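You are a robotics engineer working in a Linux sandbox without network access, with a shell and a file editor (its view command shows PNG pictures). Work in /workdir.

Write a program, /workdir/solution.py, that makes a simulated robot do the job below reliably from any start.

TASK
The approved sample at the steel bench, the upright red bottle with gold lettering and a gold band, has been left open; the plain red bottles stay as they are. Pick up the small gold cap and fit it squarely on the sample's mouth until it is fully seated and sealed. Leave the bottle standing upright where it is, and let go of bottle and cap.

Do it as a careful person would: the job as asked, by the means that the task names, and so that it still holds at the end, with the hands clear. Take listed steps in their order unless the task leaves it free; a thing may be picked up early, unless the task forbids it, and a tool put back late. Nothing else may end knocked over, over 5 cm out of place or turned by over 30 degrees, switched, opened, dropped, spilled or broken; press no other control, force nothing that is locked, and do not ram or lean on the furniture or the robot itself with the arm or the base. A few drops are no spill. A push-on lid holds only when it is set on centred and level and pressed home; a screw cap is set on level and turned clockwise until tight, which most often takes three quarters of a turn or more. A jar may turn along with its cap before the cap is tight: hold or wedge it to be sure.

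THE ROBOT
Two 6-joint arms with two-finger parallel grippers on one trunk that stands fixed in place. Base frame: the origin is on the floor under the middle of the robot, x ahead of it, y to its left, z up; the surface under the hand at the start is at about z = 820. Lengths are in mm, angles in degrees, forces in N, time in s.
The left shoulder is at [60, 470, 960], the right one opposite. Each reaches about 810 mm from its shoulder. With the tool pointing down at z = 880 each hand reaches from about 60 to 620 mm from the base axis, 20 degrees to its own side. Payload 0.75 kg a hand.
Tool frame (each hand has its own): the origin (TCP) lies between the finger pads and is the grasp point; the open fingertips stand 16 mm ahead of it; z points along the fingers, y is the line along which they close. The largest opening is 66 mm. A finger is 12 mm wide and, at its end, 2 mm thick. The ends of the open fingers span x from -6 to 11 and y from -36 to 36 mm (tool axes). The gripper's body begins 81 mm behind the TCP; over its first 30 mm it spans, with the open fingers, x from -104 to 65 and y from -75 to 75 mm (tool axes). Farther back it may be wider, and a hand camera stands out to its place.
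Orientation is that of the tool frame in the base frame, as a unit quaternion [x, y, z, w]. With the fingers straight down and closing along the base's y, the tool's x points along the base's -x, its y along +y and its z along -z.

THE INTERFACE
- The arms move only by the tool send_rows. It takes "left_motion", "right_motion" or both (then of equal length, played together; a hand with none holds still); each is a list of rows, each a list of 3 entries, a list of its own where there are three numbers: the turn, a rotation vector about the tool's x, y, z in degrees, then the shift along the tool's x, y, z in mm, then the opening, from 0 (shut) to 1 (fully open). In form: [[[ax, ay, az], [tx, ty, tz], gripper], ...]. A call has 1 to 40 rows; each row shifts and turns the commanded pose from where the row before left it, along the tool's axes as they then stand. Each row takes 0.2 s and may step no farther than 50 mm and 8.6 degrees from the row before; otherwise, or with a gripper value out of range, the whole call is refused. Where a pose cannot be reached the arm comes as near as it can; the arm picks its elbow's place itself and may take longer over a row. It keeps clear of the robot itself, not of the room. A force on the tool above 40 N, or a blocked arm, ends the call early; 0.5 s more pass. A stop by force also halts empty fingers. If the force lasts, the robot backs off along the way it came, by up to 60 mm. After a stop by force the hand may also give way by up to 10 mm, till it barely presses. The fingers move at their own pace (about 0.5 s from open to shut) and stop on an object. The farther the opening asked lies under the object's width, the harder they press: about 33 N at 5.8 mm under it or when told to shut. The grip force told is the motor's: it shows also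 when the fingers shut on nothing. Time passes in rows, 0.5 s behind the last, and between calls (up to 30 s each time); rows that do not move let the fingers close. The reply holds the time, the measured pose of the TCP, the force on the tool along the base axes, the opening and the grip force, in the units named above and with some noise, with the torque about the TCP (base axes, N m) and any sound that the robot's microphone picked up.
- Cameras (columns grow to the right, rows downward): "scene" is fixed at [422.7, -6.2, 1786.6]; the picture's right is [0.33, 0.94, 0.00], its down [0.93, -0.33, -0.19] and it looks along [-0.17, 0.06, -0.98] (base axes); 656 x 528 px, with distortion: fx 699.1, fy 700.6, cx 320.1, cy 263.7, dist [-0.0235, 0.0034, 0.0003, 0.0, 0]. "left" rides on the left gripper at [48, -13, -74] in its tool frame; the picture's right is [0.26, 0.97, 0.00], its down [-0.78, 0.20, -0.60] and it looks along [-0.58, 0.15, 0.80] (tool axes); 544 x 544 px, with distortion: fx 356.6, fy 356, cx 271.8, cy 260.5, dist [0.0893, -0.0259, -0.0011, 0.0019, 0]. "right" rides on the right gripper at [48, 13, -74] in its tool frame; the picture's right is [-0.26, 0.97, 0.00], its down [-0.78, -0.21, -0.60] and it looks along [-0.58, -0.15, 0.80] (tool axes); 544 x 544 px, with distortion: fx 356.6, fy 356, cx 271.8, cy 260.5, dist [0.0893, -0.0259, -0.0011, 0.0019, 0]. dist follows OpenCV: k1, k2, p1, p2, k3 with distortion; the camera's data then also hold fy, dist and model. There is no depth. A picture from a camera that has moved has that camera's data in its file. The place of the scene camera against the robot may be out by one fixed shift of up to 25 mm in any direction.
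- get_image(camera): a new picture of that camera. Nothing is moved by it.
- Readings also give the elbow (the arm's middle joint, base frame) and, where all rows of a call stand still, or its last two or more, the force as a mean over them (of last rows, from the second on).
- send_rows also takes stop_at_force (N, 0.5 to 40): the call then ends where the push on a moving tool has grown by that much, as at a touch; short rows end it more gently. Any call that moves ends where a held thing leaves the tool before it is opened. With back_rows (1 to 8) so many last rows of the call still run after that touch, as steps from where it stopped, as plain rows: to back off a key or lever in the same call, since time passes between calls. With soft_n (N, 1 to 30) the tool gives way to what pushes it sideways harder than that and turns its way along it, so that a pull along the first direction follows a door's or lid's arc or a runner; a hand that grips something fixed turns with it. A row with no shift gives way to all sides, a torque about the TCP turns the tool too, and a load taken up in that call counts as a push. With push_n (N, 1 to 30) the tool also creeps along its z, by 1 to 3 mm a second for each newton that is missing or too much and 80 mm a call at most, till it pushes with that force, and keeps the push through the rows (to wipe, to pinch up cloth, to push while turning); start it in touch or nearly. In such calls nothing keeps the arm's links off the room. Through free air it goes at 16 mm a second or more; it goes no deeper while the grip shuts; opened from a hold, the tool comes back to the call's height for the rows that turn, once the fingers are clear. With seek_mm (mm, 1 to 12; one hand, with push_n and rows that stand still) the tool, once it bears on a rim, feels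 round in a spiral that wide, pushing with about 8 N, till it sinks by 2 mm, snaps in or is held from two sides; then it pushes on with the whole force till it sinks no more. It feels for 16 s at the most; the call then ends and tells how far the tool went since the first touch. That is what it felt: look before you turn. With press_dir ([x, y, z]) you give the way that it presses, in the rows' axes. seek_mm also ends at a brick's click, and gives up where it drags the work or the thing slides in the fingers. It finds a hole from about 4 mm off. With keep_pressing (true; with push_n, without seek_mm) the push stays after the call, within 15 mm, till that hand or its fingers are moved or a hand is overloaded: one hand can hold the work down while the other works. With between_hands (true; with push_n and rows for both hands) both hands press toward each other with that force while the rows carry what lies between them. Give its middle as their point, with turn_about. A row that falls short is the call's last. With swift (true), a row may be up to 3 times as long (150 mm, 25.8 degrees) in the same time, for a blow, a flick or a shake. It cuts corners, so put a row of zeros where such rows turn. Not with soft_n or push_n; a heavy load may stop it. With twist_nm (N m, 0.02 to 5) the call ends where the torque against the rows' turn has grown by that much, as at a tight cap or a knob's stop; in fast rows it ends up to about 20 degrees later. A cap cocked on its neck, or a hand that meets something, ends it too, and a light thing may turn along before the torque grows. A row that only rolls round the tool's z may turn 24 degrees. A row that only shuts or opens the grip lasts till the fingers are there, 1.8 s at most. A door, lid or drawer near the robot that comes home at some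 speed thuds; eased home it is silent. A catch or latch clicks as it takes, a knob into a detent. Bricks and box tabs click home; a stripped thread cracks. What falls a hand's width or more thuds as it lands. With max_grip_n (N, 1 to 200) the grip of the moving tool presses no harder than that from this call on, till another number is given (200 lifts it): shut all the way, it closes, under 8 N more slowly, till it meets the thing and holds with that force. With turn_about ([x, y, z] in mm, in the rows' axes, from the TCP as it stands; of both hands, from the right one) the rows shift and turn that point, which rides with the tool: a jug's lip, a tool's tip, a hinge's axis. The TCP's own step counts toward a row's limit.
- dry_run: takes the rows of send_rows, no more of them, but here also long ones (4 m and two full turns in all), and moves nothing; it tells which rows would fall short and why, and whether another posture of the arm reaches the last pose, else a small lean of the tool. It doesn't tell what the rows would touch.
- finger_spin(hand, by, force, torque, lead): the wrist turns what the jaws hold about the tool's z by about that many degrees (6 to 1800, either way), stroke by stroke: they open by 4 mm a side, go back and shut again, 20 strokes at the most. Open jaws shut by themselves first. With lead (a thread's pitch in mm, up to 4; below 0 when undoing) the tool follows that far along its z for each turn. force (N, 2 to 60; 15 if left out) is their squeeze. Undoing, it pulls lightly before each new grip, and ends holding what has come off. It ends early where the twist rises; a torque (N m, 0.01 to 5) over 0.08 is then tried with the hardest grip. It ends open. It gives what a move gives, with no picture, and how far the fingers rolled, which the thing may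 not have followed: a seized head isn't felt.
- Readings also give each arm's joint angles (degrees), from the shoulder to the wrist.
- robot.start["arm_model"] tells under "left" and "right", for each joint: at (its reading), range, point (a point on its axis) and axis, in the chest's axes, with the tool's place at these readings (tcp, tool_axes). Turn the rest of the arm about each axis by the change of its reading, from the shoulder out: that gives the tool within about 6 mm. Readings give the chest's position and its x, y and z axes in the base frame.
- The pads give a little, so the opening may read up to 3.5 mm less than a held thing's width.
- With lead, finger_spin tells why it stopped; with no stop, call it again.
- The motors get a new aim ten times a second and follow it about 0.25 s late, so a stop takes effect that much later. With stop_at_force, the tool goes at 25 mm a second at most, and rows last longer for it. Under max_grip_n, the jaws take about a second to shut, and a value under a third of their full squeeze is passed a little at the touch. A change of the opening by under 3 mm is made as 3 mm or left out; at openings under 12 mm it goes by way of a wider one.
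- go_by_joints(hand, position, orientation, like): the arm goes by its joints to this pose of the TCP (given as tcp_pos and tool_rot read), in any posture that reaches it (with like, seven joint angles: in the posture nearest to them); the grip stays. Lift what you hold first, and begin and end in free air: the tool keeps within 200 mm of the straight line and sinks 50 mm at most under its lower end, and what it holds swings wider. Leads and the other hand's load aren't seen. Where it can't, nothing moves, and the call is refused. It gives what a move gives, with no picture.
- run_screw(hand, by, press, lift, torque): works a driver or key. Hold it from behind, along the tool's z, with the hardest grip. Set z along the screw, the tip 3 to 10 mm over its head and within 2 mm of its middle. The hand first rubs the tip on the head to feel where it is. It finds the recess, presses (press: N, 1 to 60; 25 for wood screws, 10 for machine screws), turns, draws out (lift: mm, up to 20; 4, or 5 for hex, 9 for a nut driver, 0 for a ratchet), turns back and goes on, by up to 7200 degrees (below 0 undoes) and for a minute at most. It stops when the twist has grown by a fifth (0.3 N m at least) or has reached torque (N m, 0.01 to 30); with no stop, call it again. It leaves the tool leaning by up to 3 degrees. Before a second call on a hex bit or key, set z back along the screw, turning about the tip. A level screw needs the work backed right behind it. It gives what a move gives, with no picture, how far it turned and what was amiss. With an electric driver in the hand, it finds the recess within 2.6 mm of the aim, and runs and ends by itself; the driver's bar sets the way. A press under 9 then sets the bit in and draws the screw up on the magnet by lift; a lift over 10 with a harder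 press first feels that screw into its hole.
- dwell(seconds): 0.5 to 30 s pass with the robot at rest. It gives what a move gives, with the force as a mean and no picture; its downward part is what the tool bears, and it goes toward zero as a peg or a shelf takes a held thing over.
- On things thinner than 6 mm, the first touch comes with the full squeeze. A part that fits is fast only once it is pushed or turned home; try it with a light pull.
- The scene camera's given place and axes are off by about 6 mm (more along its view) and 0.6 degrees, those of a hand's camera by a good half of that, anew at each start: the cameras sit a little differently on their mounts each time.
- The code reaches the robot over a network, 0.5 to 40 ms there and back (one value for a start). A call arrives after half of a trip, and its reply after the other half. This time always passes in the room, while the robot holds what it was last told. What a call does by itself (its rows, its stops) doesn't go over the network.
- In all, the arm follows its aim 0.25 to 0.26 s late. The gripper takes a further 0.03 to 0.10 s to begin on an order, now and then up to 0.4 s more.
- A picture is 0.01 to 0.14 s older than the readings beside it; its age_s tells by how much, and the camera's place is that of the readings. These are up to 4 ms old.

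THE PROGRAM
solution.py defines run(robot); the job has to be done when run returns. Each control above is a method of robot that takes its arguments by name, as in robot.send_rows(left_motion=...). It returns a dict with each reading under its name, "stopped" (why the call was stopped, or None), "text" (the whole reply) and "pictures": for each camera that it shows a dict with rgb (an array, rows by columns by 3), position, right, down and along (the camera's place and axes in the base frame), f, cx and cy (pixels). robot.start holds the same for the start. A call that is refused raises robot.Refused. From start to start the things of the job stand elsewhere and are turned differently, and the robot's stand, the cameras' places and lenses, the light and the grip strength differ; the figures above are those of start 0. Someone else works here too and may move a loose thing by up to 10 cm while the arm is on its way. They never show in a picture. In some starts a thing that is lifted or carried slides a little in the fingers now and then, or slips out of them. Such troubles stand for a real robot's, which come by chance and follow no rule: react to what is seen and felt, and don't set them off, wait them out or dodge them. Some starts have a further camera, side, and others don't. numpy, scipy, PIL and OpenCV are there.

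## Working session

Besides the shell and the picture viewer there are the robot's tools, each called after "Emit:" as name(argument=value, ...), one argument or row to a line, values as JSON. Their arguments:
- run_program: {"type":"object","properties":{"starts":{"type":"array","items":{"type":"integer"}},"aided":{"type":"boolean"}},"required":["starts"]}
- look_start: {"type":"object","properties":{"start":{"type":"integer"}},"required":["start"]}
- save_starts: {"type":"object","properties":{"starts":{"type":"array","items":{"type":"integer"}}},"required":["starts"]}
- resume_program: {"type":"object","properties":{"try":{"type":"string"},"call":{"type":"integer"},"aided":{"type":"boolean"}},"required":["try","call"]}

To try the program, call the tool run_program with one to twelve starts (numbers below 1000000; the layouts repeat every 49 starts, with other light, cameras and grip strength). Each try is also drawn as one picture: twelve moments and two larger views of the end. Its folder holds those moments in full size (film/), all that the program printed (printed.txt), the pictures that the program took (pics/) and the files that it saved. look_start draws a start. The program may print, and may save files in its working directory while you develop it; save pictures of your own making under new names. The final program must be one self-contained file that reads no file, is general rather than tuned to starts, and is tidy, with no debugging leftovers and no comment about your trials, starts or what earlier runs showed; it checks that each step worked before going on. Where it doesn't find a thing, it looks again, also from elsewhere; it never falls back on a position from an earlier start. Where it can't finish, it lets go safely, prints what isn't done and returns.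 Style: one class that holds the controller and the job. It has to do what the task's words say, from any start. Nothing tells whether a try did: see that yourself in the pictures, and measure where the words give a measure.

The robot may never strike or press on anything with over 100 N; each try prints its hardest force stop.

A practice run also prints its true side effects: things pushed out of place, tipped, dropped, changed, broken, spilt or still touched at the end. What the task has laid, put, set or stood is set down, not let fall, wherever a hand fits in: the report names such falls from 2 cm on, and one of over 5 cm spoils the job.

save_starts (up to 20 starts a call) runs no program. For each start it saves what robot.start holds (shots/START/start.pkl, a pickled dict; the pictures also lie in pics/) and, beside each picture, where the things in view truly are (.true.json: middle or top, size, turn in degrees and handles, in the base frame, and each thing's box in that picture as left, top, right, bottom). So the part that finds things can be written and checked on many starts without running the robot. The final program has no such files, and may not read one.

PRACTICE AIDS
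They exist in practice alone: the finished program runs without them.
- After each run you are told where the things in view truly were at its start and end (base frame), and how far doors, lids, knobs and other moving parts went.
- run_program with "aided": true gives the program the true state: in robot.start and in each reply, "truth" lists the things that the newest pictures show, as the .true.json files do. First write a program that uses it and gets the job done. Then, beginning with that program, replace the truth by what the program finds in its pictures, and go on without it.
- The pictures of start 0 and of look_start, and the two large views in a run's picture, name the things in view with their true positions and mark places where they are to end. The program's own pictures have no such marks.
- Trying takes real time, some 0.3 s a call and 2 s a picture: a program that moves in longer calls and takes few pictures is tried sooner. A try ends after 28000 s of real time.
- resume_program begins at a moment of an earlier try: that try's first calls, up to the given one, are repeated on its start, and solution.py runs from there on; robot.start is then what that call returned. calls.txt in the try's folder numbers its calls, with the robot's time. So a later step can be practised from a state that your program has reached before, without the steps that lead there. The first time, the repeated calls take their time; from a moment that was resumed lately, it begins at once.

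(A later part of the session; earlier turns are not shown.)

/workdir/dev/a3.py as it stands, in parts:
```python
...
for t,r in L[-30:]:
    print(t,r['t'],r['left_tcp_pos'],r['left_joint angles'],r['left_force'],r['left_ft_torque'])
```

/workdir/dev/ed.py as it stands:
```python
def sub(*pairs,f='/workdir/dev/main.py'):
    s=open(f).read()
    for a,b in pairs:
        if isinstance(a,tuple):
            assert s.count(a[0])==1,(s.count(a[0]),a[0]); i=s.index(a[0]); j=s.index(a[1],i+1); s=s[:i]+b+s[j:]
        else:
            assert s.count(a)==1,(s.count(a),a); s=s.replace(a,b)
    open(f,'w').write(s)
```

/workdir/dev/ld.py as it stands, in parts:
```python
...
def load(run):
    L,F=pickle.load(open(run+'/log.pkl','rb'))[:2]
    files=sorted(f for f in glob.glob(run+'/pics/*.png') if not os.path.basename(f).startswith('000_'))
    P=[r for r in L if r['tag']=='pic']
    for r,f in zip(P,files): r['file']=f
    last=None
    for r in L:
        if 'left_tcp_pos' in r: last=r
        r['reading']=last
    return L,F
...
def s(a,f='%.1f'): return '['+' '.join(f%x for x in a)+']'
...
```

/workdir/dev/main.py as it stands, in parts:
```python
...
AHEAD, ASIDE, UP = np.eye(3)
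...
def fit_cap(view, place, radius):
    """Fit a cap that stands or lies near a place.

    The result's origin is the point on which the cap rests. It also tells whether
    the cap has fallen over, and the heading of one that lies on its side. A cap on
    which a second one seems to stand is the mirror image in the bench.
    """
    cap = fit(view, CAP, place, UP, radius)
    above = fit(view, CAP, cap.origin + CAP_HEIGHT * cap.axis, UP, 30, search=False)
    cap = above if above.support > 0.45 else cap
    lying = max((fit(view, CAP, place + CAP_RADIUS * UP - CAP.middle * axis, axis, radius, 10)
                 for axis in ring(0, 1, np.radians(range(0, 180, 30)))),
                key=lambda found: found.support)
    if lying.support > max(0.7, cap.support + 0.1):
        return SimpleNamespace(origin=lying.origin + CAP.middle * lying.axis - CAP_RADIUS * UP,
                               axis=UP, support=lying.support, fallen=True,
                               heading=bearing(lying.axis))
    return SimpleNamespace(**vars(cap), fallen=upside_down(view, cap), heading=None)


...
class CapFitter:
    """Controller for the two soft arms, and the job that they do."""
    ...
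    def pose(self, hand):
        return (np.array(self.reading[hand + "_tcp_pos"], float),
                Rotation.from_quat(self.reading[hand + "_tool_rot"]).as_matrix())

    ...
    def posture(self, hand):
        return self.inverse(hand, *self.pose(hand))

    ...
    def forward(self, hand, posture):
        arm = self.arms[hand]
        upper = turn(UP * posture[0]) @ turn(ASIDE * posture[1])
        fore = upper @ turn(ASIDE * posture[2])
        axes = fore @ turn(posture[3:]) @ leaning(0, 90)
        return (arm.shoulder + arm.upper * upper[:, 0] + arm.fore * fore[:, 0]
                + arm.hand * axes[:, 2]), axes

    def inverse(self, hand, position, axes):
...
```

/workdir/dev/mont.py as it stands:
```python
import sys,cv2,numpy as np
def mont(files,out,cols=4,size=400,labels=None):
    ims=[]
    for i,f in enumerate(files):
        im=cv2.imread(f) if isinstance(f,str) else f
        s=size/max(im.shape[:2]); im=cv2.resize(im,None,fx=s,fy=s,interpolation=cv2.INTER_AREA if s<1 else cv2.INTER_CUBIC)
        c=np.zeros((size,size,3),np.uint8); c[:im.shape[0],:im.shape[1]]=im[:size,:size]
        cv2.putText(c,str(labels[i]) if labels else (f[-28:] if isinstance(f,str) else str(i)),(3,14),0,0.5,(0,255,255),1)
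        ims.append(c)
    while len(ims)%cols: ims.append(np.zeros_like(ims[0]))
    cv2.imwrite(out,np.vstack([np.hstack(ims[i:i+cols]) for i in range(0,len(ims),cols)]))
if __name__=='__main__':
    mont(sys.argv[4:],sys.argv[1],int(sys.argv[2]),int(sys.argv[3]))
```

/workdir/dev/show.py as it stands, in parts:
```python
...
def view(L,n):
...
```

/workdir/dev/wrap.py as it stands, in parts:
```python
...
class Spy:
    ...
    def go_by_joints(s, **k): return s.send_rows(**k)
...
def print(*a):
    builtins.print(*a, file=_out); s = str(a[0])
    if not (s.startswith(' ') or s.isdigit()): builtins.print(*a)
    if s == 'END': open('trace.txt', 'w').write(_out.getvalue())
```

```bash
cd /workdir; cat dev/main.py dev/wrap.py > solution.py; cat >> solution.py <<'EOF'
_D = Dev
class Dev(_D):
    def do_job(s):
        h = 'left'; R = s.robot.r
        def go(name, q, like):
            p, a = s.forward(h, q)
            k = dict(hand=h, position=p.tolist(), orientation=Rotation.from_matrix(a).as_quat().tolist())
            if like is not None: k['like'] = [*s.reading[h + '_joint angles'][:4], *like]
            try:
                s.reading = R.go_by_joints(**k); print(name, 'ok', s.reading[h + '_joint angles'], s.posture(h)); return True
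            except R.Refused as e: print(name, 'refused', e)
        p, a = s.pose(h)
        print('dry', R.dry_run(left_motion=[[[0, 0, 0], (10 * UP @ a).tolist(), 0]] * 10)['text'][:600])
        print('dry', R.dry_run(left_motion=[[[0, 0, 0], (-10 * UP @ a).tolist(), 0]] * 8)['text'][:600])
        q = s.posture(h)
        go('zero yaw', q * (1, 1, 1, 1, 1, 0), [0, q[4], 0]) or go('zero yaw nolike', q * (1, 1, 1, 1, 1, 0), None) or go('pitch -15', np.r_[q[:4], -15, 0], [0, -15, 0]) or go('pitch -15 yaw', np.r_[q[:4], -15, q[5]], [0, -15, 0]) or go('same', q, s.reading[h + '_joint angles'][4:])
        go('up', s.inverse(h, p + 100 * UP, a), [0, 20, 0])
EOF
```

```text
(no output)
```

Emit:
resume_program(
  try="025_start164670",
  call=146,
)

```text
start 164670: the program ran to its end; ended at 247 s after 7 calls; force stops 0; side effects: sample bottle/cap tipped; sample bottle/cap is still touched; picture: runs/027_start164670/film.png
truly, at the start (base frame, mm): approved sample bottle middle [440.0, 92.0, 942.0], turned -90.0 degrees; gold bottle cap middle [500.0, 292.0, 833.0], turned -90.0 degrees; bench scale middle [430.0, 92.0, 829.0], turned -90.0 degrees; bench scale tare button middle [344.0, 37.0, 839.0], slid to -0.0 (shut 0.0, open 2.0)
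truly, at the end (base frame, mm): approved sample bottle middle [440.0, 92.0, 942.0], turned -90.0 degrees; gold bottle cap middle [475.0, 383.0, 1032.0], turned 75.0 degrees; plain red bottle middle [625.0, 512.0, 924.0], turned -10.0 degrees; green rubber squeegee middle [610.0, 402.0, 822.0], turned -102.0 degrees; plain red bottle middle [741.0, 422.0, 924.0], turned -90.0 degrees; plain red bottle middle [740.0, 527.0, 924.0], turned -50.0 degrees; steel water bowl middle [723.0, 219.0, 850.0], turned -105.0 degrees; bench scale middle [430.0, 92.0, 829.0], turned -90.0 degrees; water spray trigger middle [690.0, 685.0, 1000.0], turned to -0.0 degrees (shut 0.0, open 20.0); water spray middle [720.0, 680.0, 932.0], turned -10.0 degrees; bench scale tare button middle [344.0, 37.0, 839.0], slid to -0.0 (shut 0.0, open 2.0)
truly, parts that move: bench scale tare button slides from 0 (shut) to 2 (open) mm: -0 at the start, -0 to -0 on the way, -0 at the end; water spray trigger turns from 0 (shut) to 20 (open) degrees: -0 at the start, -0 to -0 on the way, -0 at the end
dry every row is in reach
dry every row is in reach
zero yaw ok [7.9, -4.2, 0.0, 133.3, -19.0, -2.3, 13.7] [ -7.94 -83.05 122.14   5.17  -2.38  -0.67]
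up ok [8.2, -12.6, 0.0, 122.7, 20.0, 20.5, -23.9] [ -8.26 -91.4  111.63   3.78  18.84  -7.72]
END t 247.0 calls 4 snapped False dips [] presses 0  maxtilt 0 stops 0
```

```bash
cd /workdir/dev; cat > e.py <<'EOF'
from ed import sub
sub((("        try:\n            self.send_by_joints(hand, aim)","        if abs(aim[5]) < slack"),'''        for detour in ((), (0.5,), (0, 0.5)):
            start = self.posture(hand) + arm.sag
            with suppress(self.robot.Refused):
                for share in detour:
                    self.send_by_joints(hand, start + share * (aim - start), slack=20)
                self.send_by_joints(hand, aim, slack=4)
                return
        raise RuntimeError(f"no way is found for the {hand} arm")

    def send_by_joints(self, hand, aim, slack):
        """Go to a posture, giving up a slight yaw for which the forearm would roll far."""
'''),
("from itertools import product","from contextlib import suppress\nfrom itertools import product"))
EOF
python e.py; cd ..; cat dev/main.py dev/wrap.py > solution.py; cat >> solution.py <<'EOF'
_D = Dev
class Dev(_D):
    def do_job(s):
        p, a = s.pose('left'); s.carrier = 'left'; s.taken_from = (np.array([508.6, 376.9, 844.4]), a)
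        super().do_job()
    def advance(s):
        print('ADV cap', s.robot.cap and (s.robot.cap['centre'], s.robot.cap['tilt']))
        return super().advance()
EOF
```

```text
(no output)
```

Emit:
resume_program(
  try="025_start164670",
  call=146,
  aided=true,
)

```text
start 164670: the program ran to its end; ended at 920 s after 451 calls; force stops 0; side effects: sample bottle/cap tipped; picture: runs/028_start164670/film.png
truly, at the start (base frame, mm): approved sample bottle middle [440.0, 92.0, 942.0], turned -90.0 degrees; gold bottle cap middle [500.0, 292.0, 833.0], turned -90.0 degrees; bench scale middle [430.0, 92.0, 829.0], turned -90.0 degrees; bench scale tare button middle [344.0, 37.0, 839.0], slid to -0.0 (shut 0.0, open 2.0)
truly, at the end (base frame, mm): approved sample bottle middle [440.0, 92.0, 942.0], turned -90.0 degrees; bench scale tare button middle [344.0, 37.0, 839.0], slid to -0.0 (shut 0.0, open 2.0); bench scale middle [430.0, 92.0, 829.0], turned -90.0 degrees; gold bottle cap middle [515.0, 387.0, 839.0], turned 78.0 degrees
truly, parts that move: bench scale tare button slides from 0 (shut) to 2 (open) mm: -0 at the start, -0 to -0 on the way, -0 at the end; water spray trigger turns from 0 (shut) to 20 (open) degrees: -0 at the start, -0 to -0 on the way, -0 at the end
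ADV cap ([479.0, 383.0, 952.0], 91)
Setback: the cap is not where it was
ADV cap ([508.0, 379.0, 839.0], 90)
Setback: the cap is not where it was
ADV cap ([508.0, 379.0, 839.0], 90)
Setback: the cap is not where it was
ADV cap ([508.0, 379.0, 839.0], 90)
Setback: no way is found for the left arm
ADV cap ([488.0, 409.0, 939.0], 91)
Setback: no way is found for the left arm
ADV cap ([487.0, 407.0, 942.0], 92)
Setback: the cap is not where it was
ADV cap ([511.0, 383.0, 839.0], 90)
Setback: no way is found for the left arm
ADV cap ([488.0, 405.0, 938.0], 90)
Setback: no way is found for the left arm
ADV cap ([495.0, 436.0, 940.0], 90)
Setback: the cap is not where it was
ADV cap ([515.0, 392.0, 839.0], 90)
Setback: the cap is not where it was
ADV cap ([515.0, 392.0, 839.0], 90)
Setback: the cap is not where it was
ADV cap ([515.0, 392.0, 839.0], 90)
Setback: the cap is not where it was
ADV cap ([515.0, 392.0, 839.0], 90)
Setback: the cap is not where it was
ADV cap ([515.0, 392.0, 839.0], 90)
Setback: no way is found for the left arm
Not done: the cap is not on the sample.
END t 920.2 calls 432 snapped False dips [] presses 0 TRUE rel [  75.   295.  -220.5] tilt 90 0 maxtilt 0 stops 0
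```

```bash
cd /workdir; python - <<'EOF'
import sys;sys.path.insert(0,'dev')
from ld import *
L,F=load('runs/028_start164670')
for r in L[4:150]:
    if 'hand' in r and r['hand']=='left' and 'lower' not in r['tag'] and (r['n']<52 or r['n']>100): print(r['n'],r['tag'].replace('send_by_joints',''),s(r['left_tcp_pos'],'%.0f'),s(r['q'],'%.0f'),s(r['left_joint angles'][4:],'%.0f'))
    for f in F:
        if f['n']==r['n'] and f['cam']=='left' and f['out']['support']>0.6 and r['n']<52: print('   ',f['n'],s(f['out']['origin']),s(np.degrees(f['out']['axis']),'%.0f'),'%.2f'%f['out']['support'])
EOF
```

```text
4 J<move<lift [486 405 956] [-8 -83 122 5 -2 -1] [-32 -3 27]
5 J<move<lift [485 407 971] [-9 -85 121 4 1 1] [-25 2 20]
6 J<move<lift [479 383 994] [-8 -88 119 4 5 -7] [50 9 -55]
7 J<move<travel [484 402 994] [-8 -88 119 4 6 -2] [16 6 -20]
8 J<move<travel [503 400 955] [-9 -80 119 4 -3 -0] [-4 -3 0]
9 J<move<travel [509 380 905] [-9 -71 119 5 -12 -6] [-29 -13 23]
10 move<set_down<stand_clear [507 377 868] [-9 -65 121 5 -19 -6] [-20 -20 14]
22 let_go<set_down<stand_clear [510 376 844] [-8 -60 121 6 -25 -7] [-18 -26 12]
23 set_opening<let_go<set_down [511 378 845] [-8 -60 121 6 -25 -6] [-17 -26 12]
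24 move<lift<let_go [511 376 880] [-8 -66 120 5 -18 -7] [-25 -19 20]
25 J<move<rise [511 377 1110] [-8 -90 97 2 29 -9] [17 30 -18]
26 move<travel<rest [232 266 1150] [-50 -102 85 -0 94 -0] [0 94 -0]
32 move<travel<spot_cap [372 392 1110] [-14 -100 93 0 74 -0] [-0 74 -0]
33 move<travel<spot_cap [370 395 899] [-14 -89 126 0 31 -0] [-0 31 -0]
    34 [504.4 383.4 830.2] [-3 -4 57] 0.60
    34 [504.8 384.4 833.8] [55 -16 5] 0.85
    34 [530.5 376.8 836.3] [-55 16 -5] 0.85
35 move<rise<travel [369 395 1110] [-13 -100 93 0 75 -0] [0 75 -0]
36 move<travel<tumble [277 414 1111] [-14 -107 96 3 96 -4] [0 96 -4]
37 move<travel<tumble [275 415 1031] [-14 -108 112 3 81 -3] [0 81 -4]
    38 [510.1 377.5 824.5] [4 -6 57] 0.79
    38 [498.8 379.3 835.1] [55 -14 4] 0.90
    38 [496.5 364.8 850.1] [21 53 -9] 0.69
    38 [490.1 366.4 854.9] [1 56 10] 0.72
    38 [525.8 372.4 836.4] [-55 15 -4] 0.90
39 move<rise<travel [273 413 1108] [-15 -107 97 2 96 -3] [0 96 -3]
40 move<travel<spot_cap [381 388 1109] [-14 -98 92 -0 75 0] [0 75 0]
41 move<travel<spot_cap [379 390 898] [-14 -87 125 -0 30 0] [0 30 0]
    42 [503.0 385.3 834.4] [55 -17 5] 0.82
    42 [529.7 377.3 836.2] [-55 17 -5] 0.83
43 J<move<approach [464 398 874] [-5 -71 131 9 -25 -8] [-22 -26 13]
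    44 [505.7 382.7 837.9] [57 1 -7] 0.69
    44 [526.5 376.5 837.7] [-53 22 3] 0.66
    44 [505.8 382.7 837.8] [57 1 -7] 0.69
    44 [526.6 376.6 837.7] [-53 22 3] 0.66
45 J<move<rise [464 400 1105] [-5 -99 107 4 28 -11] [20 30 -24]
46 move<travel<rest [230 268 1151] [-50 -102 85 0 95 -0] [-0 95 -0]
101 move<travel<spot_cap [376 390 897] [-14 -87 125 0 31 -0] [1 31 -1]
103 J<move<approach [465 397 872] [-6 -71 131 8 -25 -7] [-20 -26 12]
105 move<approach<pick [502 391 852] [-6 -62 124 8 -27 -7] [-18 -28 10]
107 move<pick<tumble [512 385 844] [-7 -59 121 7 -27 -6] [-17 -27 10]
108 set_opening<pick<tumble [513 385 844] [-7 -59 121 7 -26 -6] [-16 -27 10]
109 move<lift<pick [488 391 875] [-7 -68 126 7 -21 -7] [-22 -22 14]
110 J<move<lift [487 390 944] [-7 -80 122 6 -6 -8] [-58 -10 52]
111 J<move<tumble [492 412 944] [-7 -80 122 6 -6 -2] [-19 -6 13]
112 J<move<lift [492 418 979] [-7 -85 119 6 2 0] [-8 2 3]
113 J<move<travel [513 386 904] [-7 -70 120 6 -14 -7] [-29 -16 22]
114 move<set_down<stand_clear [512 384 868] [-7 -64 121 7 -21 -7] [-21 -22 14]
127 let_go<set_down<stand_clear [515 385 844] [-7 -59 121 7 -28 -7] [-17 -29 10]
128 set_opening<let_go<set_down [516 386 844] [-7 -59 121 7 -28 -7] [-17 -29 10]
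129 move<lift<let_go [516 386 878] [-7 -65 120 6 -21 -7] [-23 -22 16]
130 J<move<rise [515 387 1110] [-7 -90 98 3 25 -9] [18 27 -21]
131 move<travel<rest [227 270 1148] [-50 -103 86 -0 95 0] [-0 95 0]
137 move<travel<spot_cap [376 396 1106] [-13 -99 93 0 74 -0] [0 74 -0]
138 move<travel<spot_cap [372 397 897] [-13 -88 126 -0 31 0] [-0 31 0]
140 move<rise<travel [374 398 1113] [-13 -99 92 -0 75 1] [-0 76 0]
141 move<travel<tumble [278 408 1112] [-16 -106 95 3 96 -3] [0 96 -4]
142 move<travel<tumble [276 408 1034] [-16 -108 111 3 81 -3] [0 81 -4]
144 move<rise<travel [277 407 1108] [-16 -107 96 3 95 -4] [1 95 -4]
145 move<travel<spot_cap [383 395 1109] [-13 -98 92 0 74 -0] [0 74 -0]
146 move<travel<spot_cap [380 396 895] [-13 -87 125 -0 30 0] [-1 30 1]
148 J<move<approach [465 400 873] [-7 -71 131 5 -25 -5] [-14 -25 9]
```

```bash
cd /workdir; cat dev/main.py > solution.py; cat >> solution.py <<'EOF'
def run(R):
    np.set_printoptions(precision=0, suppress=True, linewidth=200)
    h = 'left'
    s = CapFitter.__new__(CapFitter); s.reading = R.start; s.robot = R
    s.arms = {h: SimpleNamespace(shoulder=np.array([60., 470, 960]), upper=305.8, fore=300.0, hand=199.7)}
    def go(q, like=True):
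        p, a = s.forward(h, np.array(q, float))
        k = dict(hand=h, position=p.tolist(), orientation=Rotation.from_matrix(a).as_quat().tolist())
        if like: k['like'] = [*s.reading[h + '_joint angles'][:4], 0, float(q[4]), 0]
        try:
            s.reading = R.go_by_joints(**k); return True
        except R.Refused as e: return False
    def J(): return np.array(s.reading[h + '_joint angles'][4:])
    q = s.posture(h); go(q * (1, 1, 1, 1, 1, 0))
    for pitch in (-6, -3.5, -1):
        for ratio in (0.3, 0, -0.3):
            res = []
            for name, tq in (('rise', [-7, -100, 95, 0, 45, -1]), ('tip', [-7, -80, 100, 3, 45, -3]), ('tipfull', [-7, -72, 80, 0, 95, 0]), ('wrist', [-7, -84, 122, 0, 15, 0])):
                go([-7, -86, 122, 0, 12, 0]) ; go([-7, -82, 122, 0, -15, -15 * ratio]); ok = go([-7, -82, 122, 6, pitch, pitch * ratio]); j = J()
                r = go(tq)
                res.append('%s %s%s%s' % (name, j, '' if ok else '?', 'ok' + str(J()) if r else 'NO nolike:' + (str(J()) if go(tq, False) else 'NO')))
            print(pitch, ratio, ' | '.join(res))
EOF
```

```text
(no output)
```

Emit:
resume_program(
  try="025_start164670",
  call=146,
)

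```text
start 164670: the program ran to its end; ended at 422 s after 151 calls; force stops 0; side effects: sample bottle/cap tipped; sample bottle/cap is still touched; picture: runs/029_start164670/film.png
truly, at the start (base frame, mm): approved sample bottle middle [440.0, 92.0, 942.0], turned -90.0 degrees; gold bottle cap middle [500.0, 292.0, 833.0], turned -90.0 degrees; bench scale middle [430.0, 92.0, 829.0], turned -90.0 degrees; bench scale tare button middle [344.0, 37.0, 839.0], slid to -0.0 (shut 0.0, open 2.0)
truly, at the end (base frame, mm): approved sample bottle middle [440.0, 92.0, 942.0], turned -90.0 degrees; gold bottle cap middle [441.0, 422.0, 911.0], turned 83.0 degrees; green rubber squeegee middle [610.0, 402.0, 822.0], turned -102.0 degrees; plain red bottle middle [625.0, 512.0, 924.0], turned -10.0 degrees; plain red bottle middle [741.0, 422.0, 924.0], turned -90.0 degrees; plain red bottle middle [740.0, 527.0, 924.0], turned -50.0 degrees; bench scale middle [430.0, 92.0, 829.0], turned -90.0 degrees; steel water bowl middle [723.0, 219.0, 850.0], turned -105.0 degrees; water spray trigger middle [690.0, 685.0, 1000.0], turned to -0.0 degrees (shut 0.0, open 20.0); water spray middle [720.0, 680.0, 932.0], turned -10.0 degrees; bench scale tare button middle [344.0, 37.0, 839.0], slid to -0.0 (shut 0.0, open 2.0)
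truly, parts that move: bench scale tare button slides from 0 (shut) to 2 (open) mm: -0 at the start, -0 to -0 on the way, -0 at the end; water spray trigger turns from 0 (shut) to 20 (open) degrees: -0 at the start, -0 to -0 on the way, -0 at the end
-6 0.3 rise [-21.  -6.  15.]ok[ 1. 45. -1.] | tip [-19.  -7.  13.]NO nolike:NO | tipfull [-20.  -6.  13.]NO nolike:NO | wrist [-20.  -7.  14.]ok[ 1. 15. -1.]
-6 0 rise [-1. -6. -5.]ok[ 1. 45. -1.] | tip [-5. -6. -1.]ok[ 2. 45. -5.] | tipfull [-2. -6. -4.]ok[ 0. 95. -0.] | wrist [-2. -6. -4.]ok[-1. 15.  1.]
-6 -0.3 rise [ 14.  -7. -19.]ok[ 1. 45. -1.] | tip [ 15.  -6. -21.]ok[ 2. 45. -6.] | tipfull [ 16.  -7. -22.]NO nolike:NO | wrist [ 17.  -7. -23.]ok[ 0. 14.  0.]
-3.5 0.3 rise [-19.  -4.  13.]ok[ 1. 45. -1.] | tip [-21.  -4.  15.]NO nolike:NO | tipfull [-21.  -4.  15.]NO nolike:NO | wrist [-21.  -4.  15.]ok[ 0. 15. -0.]
-3.5 0 rise [-2. -4. -4.]ok[ 1. 45. -1.] | tip [-5. -4. -1.]ok[ 2. 45. -5.] | tipfull [-3. -4. -3.]ok[-0. 95. -0.] | wrist [-3. -4. -3.]ok[ 0. 15. -1.]
-3.5 -0.3 rise [ 15.  -4. -20.]ok[ 2. 45. -2.] | tip [ 14.  -4. -20.]ok[ 2. 45. -5.] | tipfull [ 10.  -4. -16.]NO nolike:NO | wrist [ 16.  -4. -22.]ok[ 1. 15. -1.]
-1 0.3 rise [-8. -1.  2.]ok[ 1. 45. -1.] | tip [-10.  -1.   4.]ok[ 2. 45. -5.] | tipfull [-12.  -1.   7.]ok[-0. 95.  0.] | wrist [-12.  -1.   6.]ok[ 0. 14. -1.]
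-1 0 rise [-2. -1. -4.]ok[ 1. 45. -1.] | tip [-3. -1. -3.]ok[ 2. 45. -5.] | tipfull [-2. -1. -4.]ok[-0. 94. -0.] | wrist [-2. -1. -3.]ok[ 1. 15. -2.]
-1 -0.3 rise [  9.  -1. -14.]ok[ 1. 45. -2.] | tip [  5.  -1. -11.]ok[ 2. 45. -6.] | tipfull [  6.  -1. -12.]ok[-0. 95. -0.] | wrist [  6.  -1. -12.]ok[-0. 15.  0.]
```

```bash
cd /workdir/dev; cat > e.py <<'EOF'
from ed import sub
sub((("        for detour in ((), (0.5,), (0, 0.5)):","            aim = np.r_[aim[:5], np.clip"),'''        for detour in ((), (0.5,), (0, 0.5), (0, 0.5)):
            start = self.posture(hand) + arm.sag
            with suppress(self.robot.Refused):
                for share in detour:
                    stage = start + share * (aim - start)
                    stage[5] *= abs(stage[5]) > 20
                    self.send_by_joints(hand, stage)
                self.send_by_joints(hand, aim)
                return
        raise RuntimeError(f"no way is found for the {hand} arm")

    def send_by_joints(self, hand, aim):
        """Go to a posture, giving up a slight yaw for which the forearm would roll far."""
        if abs(aim[5]) < 4:
'''),
("""        a known pose to start from; in those cases the arm goes by its joints.
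""","""        a known pose to start from; in those cases the arm goes by its joints, if
        need be in stages at which the wrist has no yaw.
"""))
EOF
python e.py; cd ..; python - <<'EOF'
import sys;sys.path.insert(0,'dev')
from ld import *
R={0:[],90:[],180:[]}
for run in sorted(glob.glob('runs/024*')+glob.glob('runs/028*')):
    L,F=load(run)
    G=[f for f in F if f['solid']=='gold']
    for i,f in enumerate(G):
        if f['by']=='fit_cap' and G[i+1]['by']=='fit_cap':
            up=f['out']['support'] if G[i+1]['out']['support']<=.45 else G[i+1]['out']['support'];ly=max(g['out']['support'] for g in G[i+2:i+8])
            R[int(round(L[f['n']]['cap']['tilt']/90)*90)].append((up,ly,ly-up))
for k,A in R.items():
    if A: print(k,len(A),*[s(np.percentile(A,q,axis=0),'%.2f') for q in (0,5,50,95,100)])
print([s(a,'%.2f') for a in R[90] if a[1]<.72])
print([s(a,'%.2f') for a in R[0] if a[2]>-.1])
EOF
```

```text
0 70 [0.72 0.41 -0.46] [0.75 0.43 -0.40] [0.84 0.53 -0.28] [0.91 0.76 -0.10] [0.93 0.87 -0.07]
90 70 [0.30 0.68 0.08] [0.32 0.69 0.11] [0.58 0.85 0.27] [0.81 0.91 0.41] [0.83 0.92 0.51]
['[0.41 0.69 0.28]', '[0.41 0.69 0.28]', '[0.41 0.69 0.28]', '[0.41 0.69 0.28]', '[0.39 0.69 0.30]', '[0.39 0.69 0.30]', '[0.40 0.71 0.31]', '[0.40 0.70 0.30]', '[0.39 0.69 0.31]', '[0.39 0.69 0.30]', '[0.40 0.71 0.30]', '[0.32 0.72 0.40]', '[0.40 0.71 0.31]', '[0.43 0.68 0.25]', '[0.43 0.68 0.25]', '[0.41 0.70 0.28]', '[0.42 0.70 0.28]', '[0.40 0.69 0.29]', '[0.40 0.69 0.28]', '[0.40 0.70 0.30]', '[0.41 0.70 0.29]', '[0.42 0.69 0.27]', '[0.42 0.69 0.27]', '[0.41 0.70 0.29]']
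['[0.91 0.84 -0.07]', '[0.81 0.71 -0.10]', '[0.90 0.80 -0.10]', '[0.93 0.87 -0.07]', '[0.92 0.84 -0.08]']
```

```bash
cd /workdir; sed -i 's/if lying.support > max(0.7, cap.support + 0.1):/if lying.support > max(0.6, cap.support + 0.1):/' dev/main.py; cat > dev/fl2.py <<'EOF'
from show import *
from multiprocessing import Pool
def job(run):
    out=[]
    try: L,F=load(run)
    except Exception: return out
    if 'left' not in L[0]['pics']: return out
    done=set()
    for f in F:
        if f['solid']!='gold' or f['by'] not in('locate','fit_cap','fit_standing') or f['n'] in done or f['out']['support']<.45: continue
        done.add(f['n']);r=L[f['n']]
        if r.get('cap') and r['cap']['tilt']>5: continue
        v=view(L,f['n']);S=[];o=M.fit
        def spy(*a,**k):
            x=o(*a,**k);S.append(x.support);return x
        M.fit=spy;c=M.fit_cap(v,f['guess'],f['radius']);M.fit=o
        up=S[1] if S[1]>.45 else S[0]
        out.append((run,f['n'],up,max(S[2:]),c.fallen))
    return out
if __name__=='__main__':
    with Pool(4) as p: A=sum(p.map(job,sorted(sum([glob.glob('runs/'+a) for a in sys.argv[1:]],[]))),[])
    print(len(A))
    for a in A:
        if a[4] or a[3]-a[2]>-.03: print(a[0],a[1],'%.2f %.2f'%a[2:4],a[4])
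EOF
time python dev/fl2.py '01[679]*' '02[0145]*'
```

```text
347
runs/016_start31 14 0.62 0.66 False
runs/016_start5 14 0.57 0.66 False
real	2m21.022s
user	4m8.661s
sys	0m28.786s
```

```bash
cd /workdir; cat dev/main.py dev/wrap.py > solution.py; cat >> solution.py <<'EOF'
_D = Dev
MOST_STEPS = 7
class Dev(_D):
    def do_job(s):
        p, a = s.pose('left'); s.carrier = 'left'; s.taken_from = (np.array([508.6, 376.9, 844.4]), a)
        super().do_job()
    def advance(s):
        print('ADV cap', s.robot.cap and (s.robot.cap['centre'], s.robot.cap['tilt']))
        return super().advance()
EOF
```

```text
(no output)
```

Emit:
resume_program(
  try="025_start164670",
  call=146,
  aided=true,
)

```text
start 164670: the program ran to its end; ended at 541 s after 220 calls; force stops 0; side effects: none; picture: runs/030_start164670/film.png
truly, at the start (base frame, mm): approved sample bottle middle [440.0, 92.0, 942.0], turned -90.0 degrees; gold bottle cap middle [500.0, 292.0, 833.0], turned -90.0 degrees; bench scale middle [430.0, 92.0, 829.0], turned -90.0 degrees; bench scale tare button middle [344.0, 37.0, 839.0], slid to -0.0 (shut 0.0, open 2.0)
truly, at the end (base frame, mm): approved sample bottle middle [440.0, 92.0, 942.0], turned -90.0 degrees; gold bottle cap middle [440.0, 92.0, 1037.0], turned 42.0 degrees; bench scale tare button middle [344.0, 37.0, 839.0], slid to -0.0 (shut 0.0, open 2.0); bench scale middle [430.0, 92.0, 829.0], turned -90.0 degrees
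truly, parts that move: bench scale tare button slides from 0 (shut) to 2 (open) mm: -0 at the start, -0 to -0 on the way, -0 at the end; water spray trigger turns from 0 (shut) to 20 (open) degrees: -0 at the start, -0 to -0 on the way, -0 at the end
ADV cap ([479.0, 383.0, 952.0], 91)
ADV cap ([460.0, 322.0, 833.0], 180)
ADV cap ([458.0, 391.0, 838.0], 90)
ADV cap ([467.0, 323.0, 833.0], 0)
ADV cap ([440.0, 92.0, 1037.0], 0)
Done: the cap is seated on the sample.
END t 541.2 calls 213 snapped True dips O presses 0 TRUE rel [  0.    0.  -22.5] tilt 0 0 maxtilt 0 stops 0
```

```bash
cd /workdir; cp dev/main.py dev/main_v30.py; cp dev/main.py solution.py; awk 'length>100' solution.py; python - <<'EOF'
import ast,re,collections
src=open('solution.py').read();t=ast.parse(src)
words=collections.Counter(re.findall(r'\w+',src))
names={n.name for n in ast.walk(t) if isinstance(n,(ast.FunctionDef,ast.ClassDef))}|{n.id for n in ast.walk(t) if isinstance(n,ast.Name)}|{n.attr for n in ast.walk(t) if isinstance(n,ast.Attribute) and isinstance(n.ctx,ast.Store)}
print('once:',[n for n in names if words[n]<2])
for f in ast.walk(t):
    if isinstance(f,ast.FunctionDef):
        st={n.id for n in ast.walk(f) if isinstance(n,ast.Name) and isinstance(n.ctx,ast.Store)}|{a.arg for a in f.args.args}
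        ld={n.id for n in ast.walk(f) if isinstance(n,ast.Name) and isinstance(n.ctx,ast.Load)}
        if st-ld-{'_'}: print(f.name,st-ld)
EOF
grep -n -i -E "open\(|truth|pickle|debug|trial run|start [0-9]" solution.py; grep -c . solution.py; sed -n '/def send(self/,/def play/p' solution.py
```

```text
once: ['map', '__init__', 'reversed', 'run', 'int', 'filter', 'vars']
997
    def send(self, hand, aim, pace):
        """Take the commanded pose to that of a posture, straight where that can be.

        Rows cannot take the wrist through its stretched position, and they need
        a known pose to start from; in those cases the arm goes by its joints, if
        need be in stages at which the wrist has no yaw.
        """
        arm = self.arms[hand]
        arm.sinking = False
        pitches = self.posture(hand)[4], aim[4]
        if arm.aim is not None and (min(pitches) > 10 or max(pitches) < -10):
            start, axes = self.forward(hand, arm.aim)
            end, end_axes = self.forward(hand, aim)
            shift, twist = (end - start) @ axes, turn_vector(axes.T @ end_axes)
            count = int(np.clip(np.ceil(max(length(shift) / pace, length(twist) / 6)), 1, 38))
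            arm.aim = aim
            self.play(hand, [(twist / count, shift @ turn(twist * row / count) / count)
                             for row in range(count)])
            if arm.aim is not None:
                return
        for detour in ((), (0.5,), (0, 0.5), (0, 0.5)):
            start = self.posture(hand) + arm.sag
            with suppress(self.robot.Refused):
                for share in detour:
                    stage = start + share * (aim - start)
                    stage[5] *= abs(stage[5]) > 20
                    self.send_by_joints(hand, stage)
                self.send_by_joints(hand, aim)
                return
        raise RuntimeError(f"no way is found for the {hand} arm")

    def send_by_joints(self, hand, aim):
        """Go to a posture, giving up a slight yaw for which the forearm would roll far."""
        if abs(aim[5]) < 4:
            aim = np.r_[aim[:5], np.clip(aim[5], -0.3 * abs(aim[4]), 0.3 * abs(aim[4]))]
        position, axes = self.forward(hand, aim)
        reply = self.robot.go_by_joints(
            hand=hand, position=position.tolist(),
            orientation=Rotation.from_matrix(axes).as_quat().tolist(),
            like=[*self.reading[hand + "_joint angles"][:4], 0, float(aim[4]), 0])
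        self.arms[hand].aim = aim
        self.take_in(hand, reply)

    def play(self, hand, steps):
```

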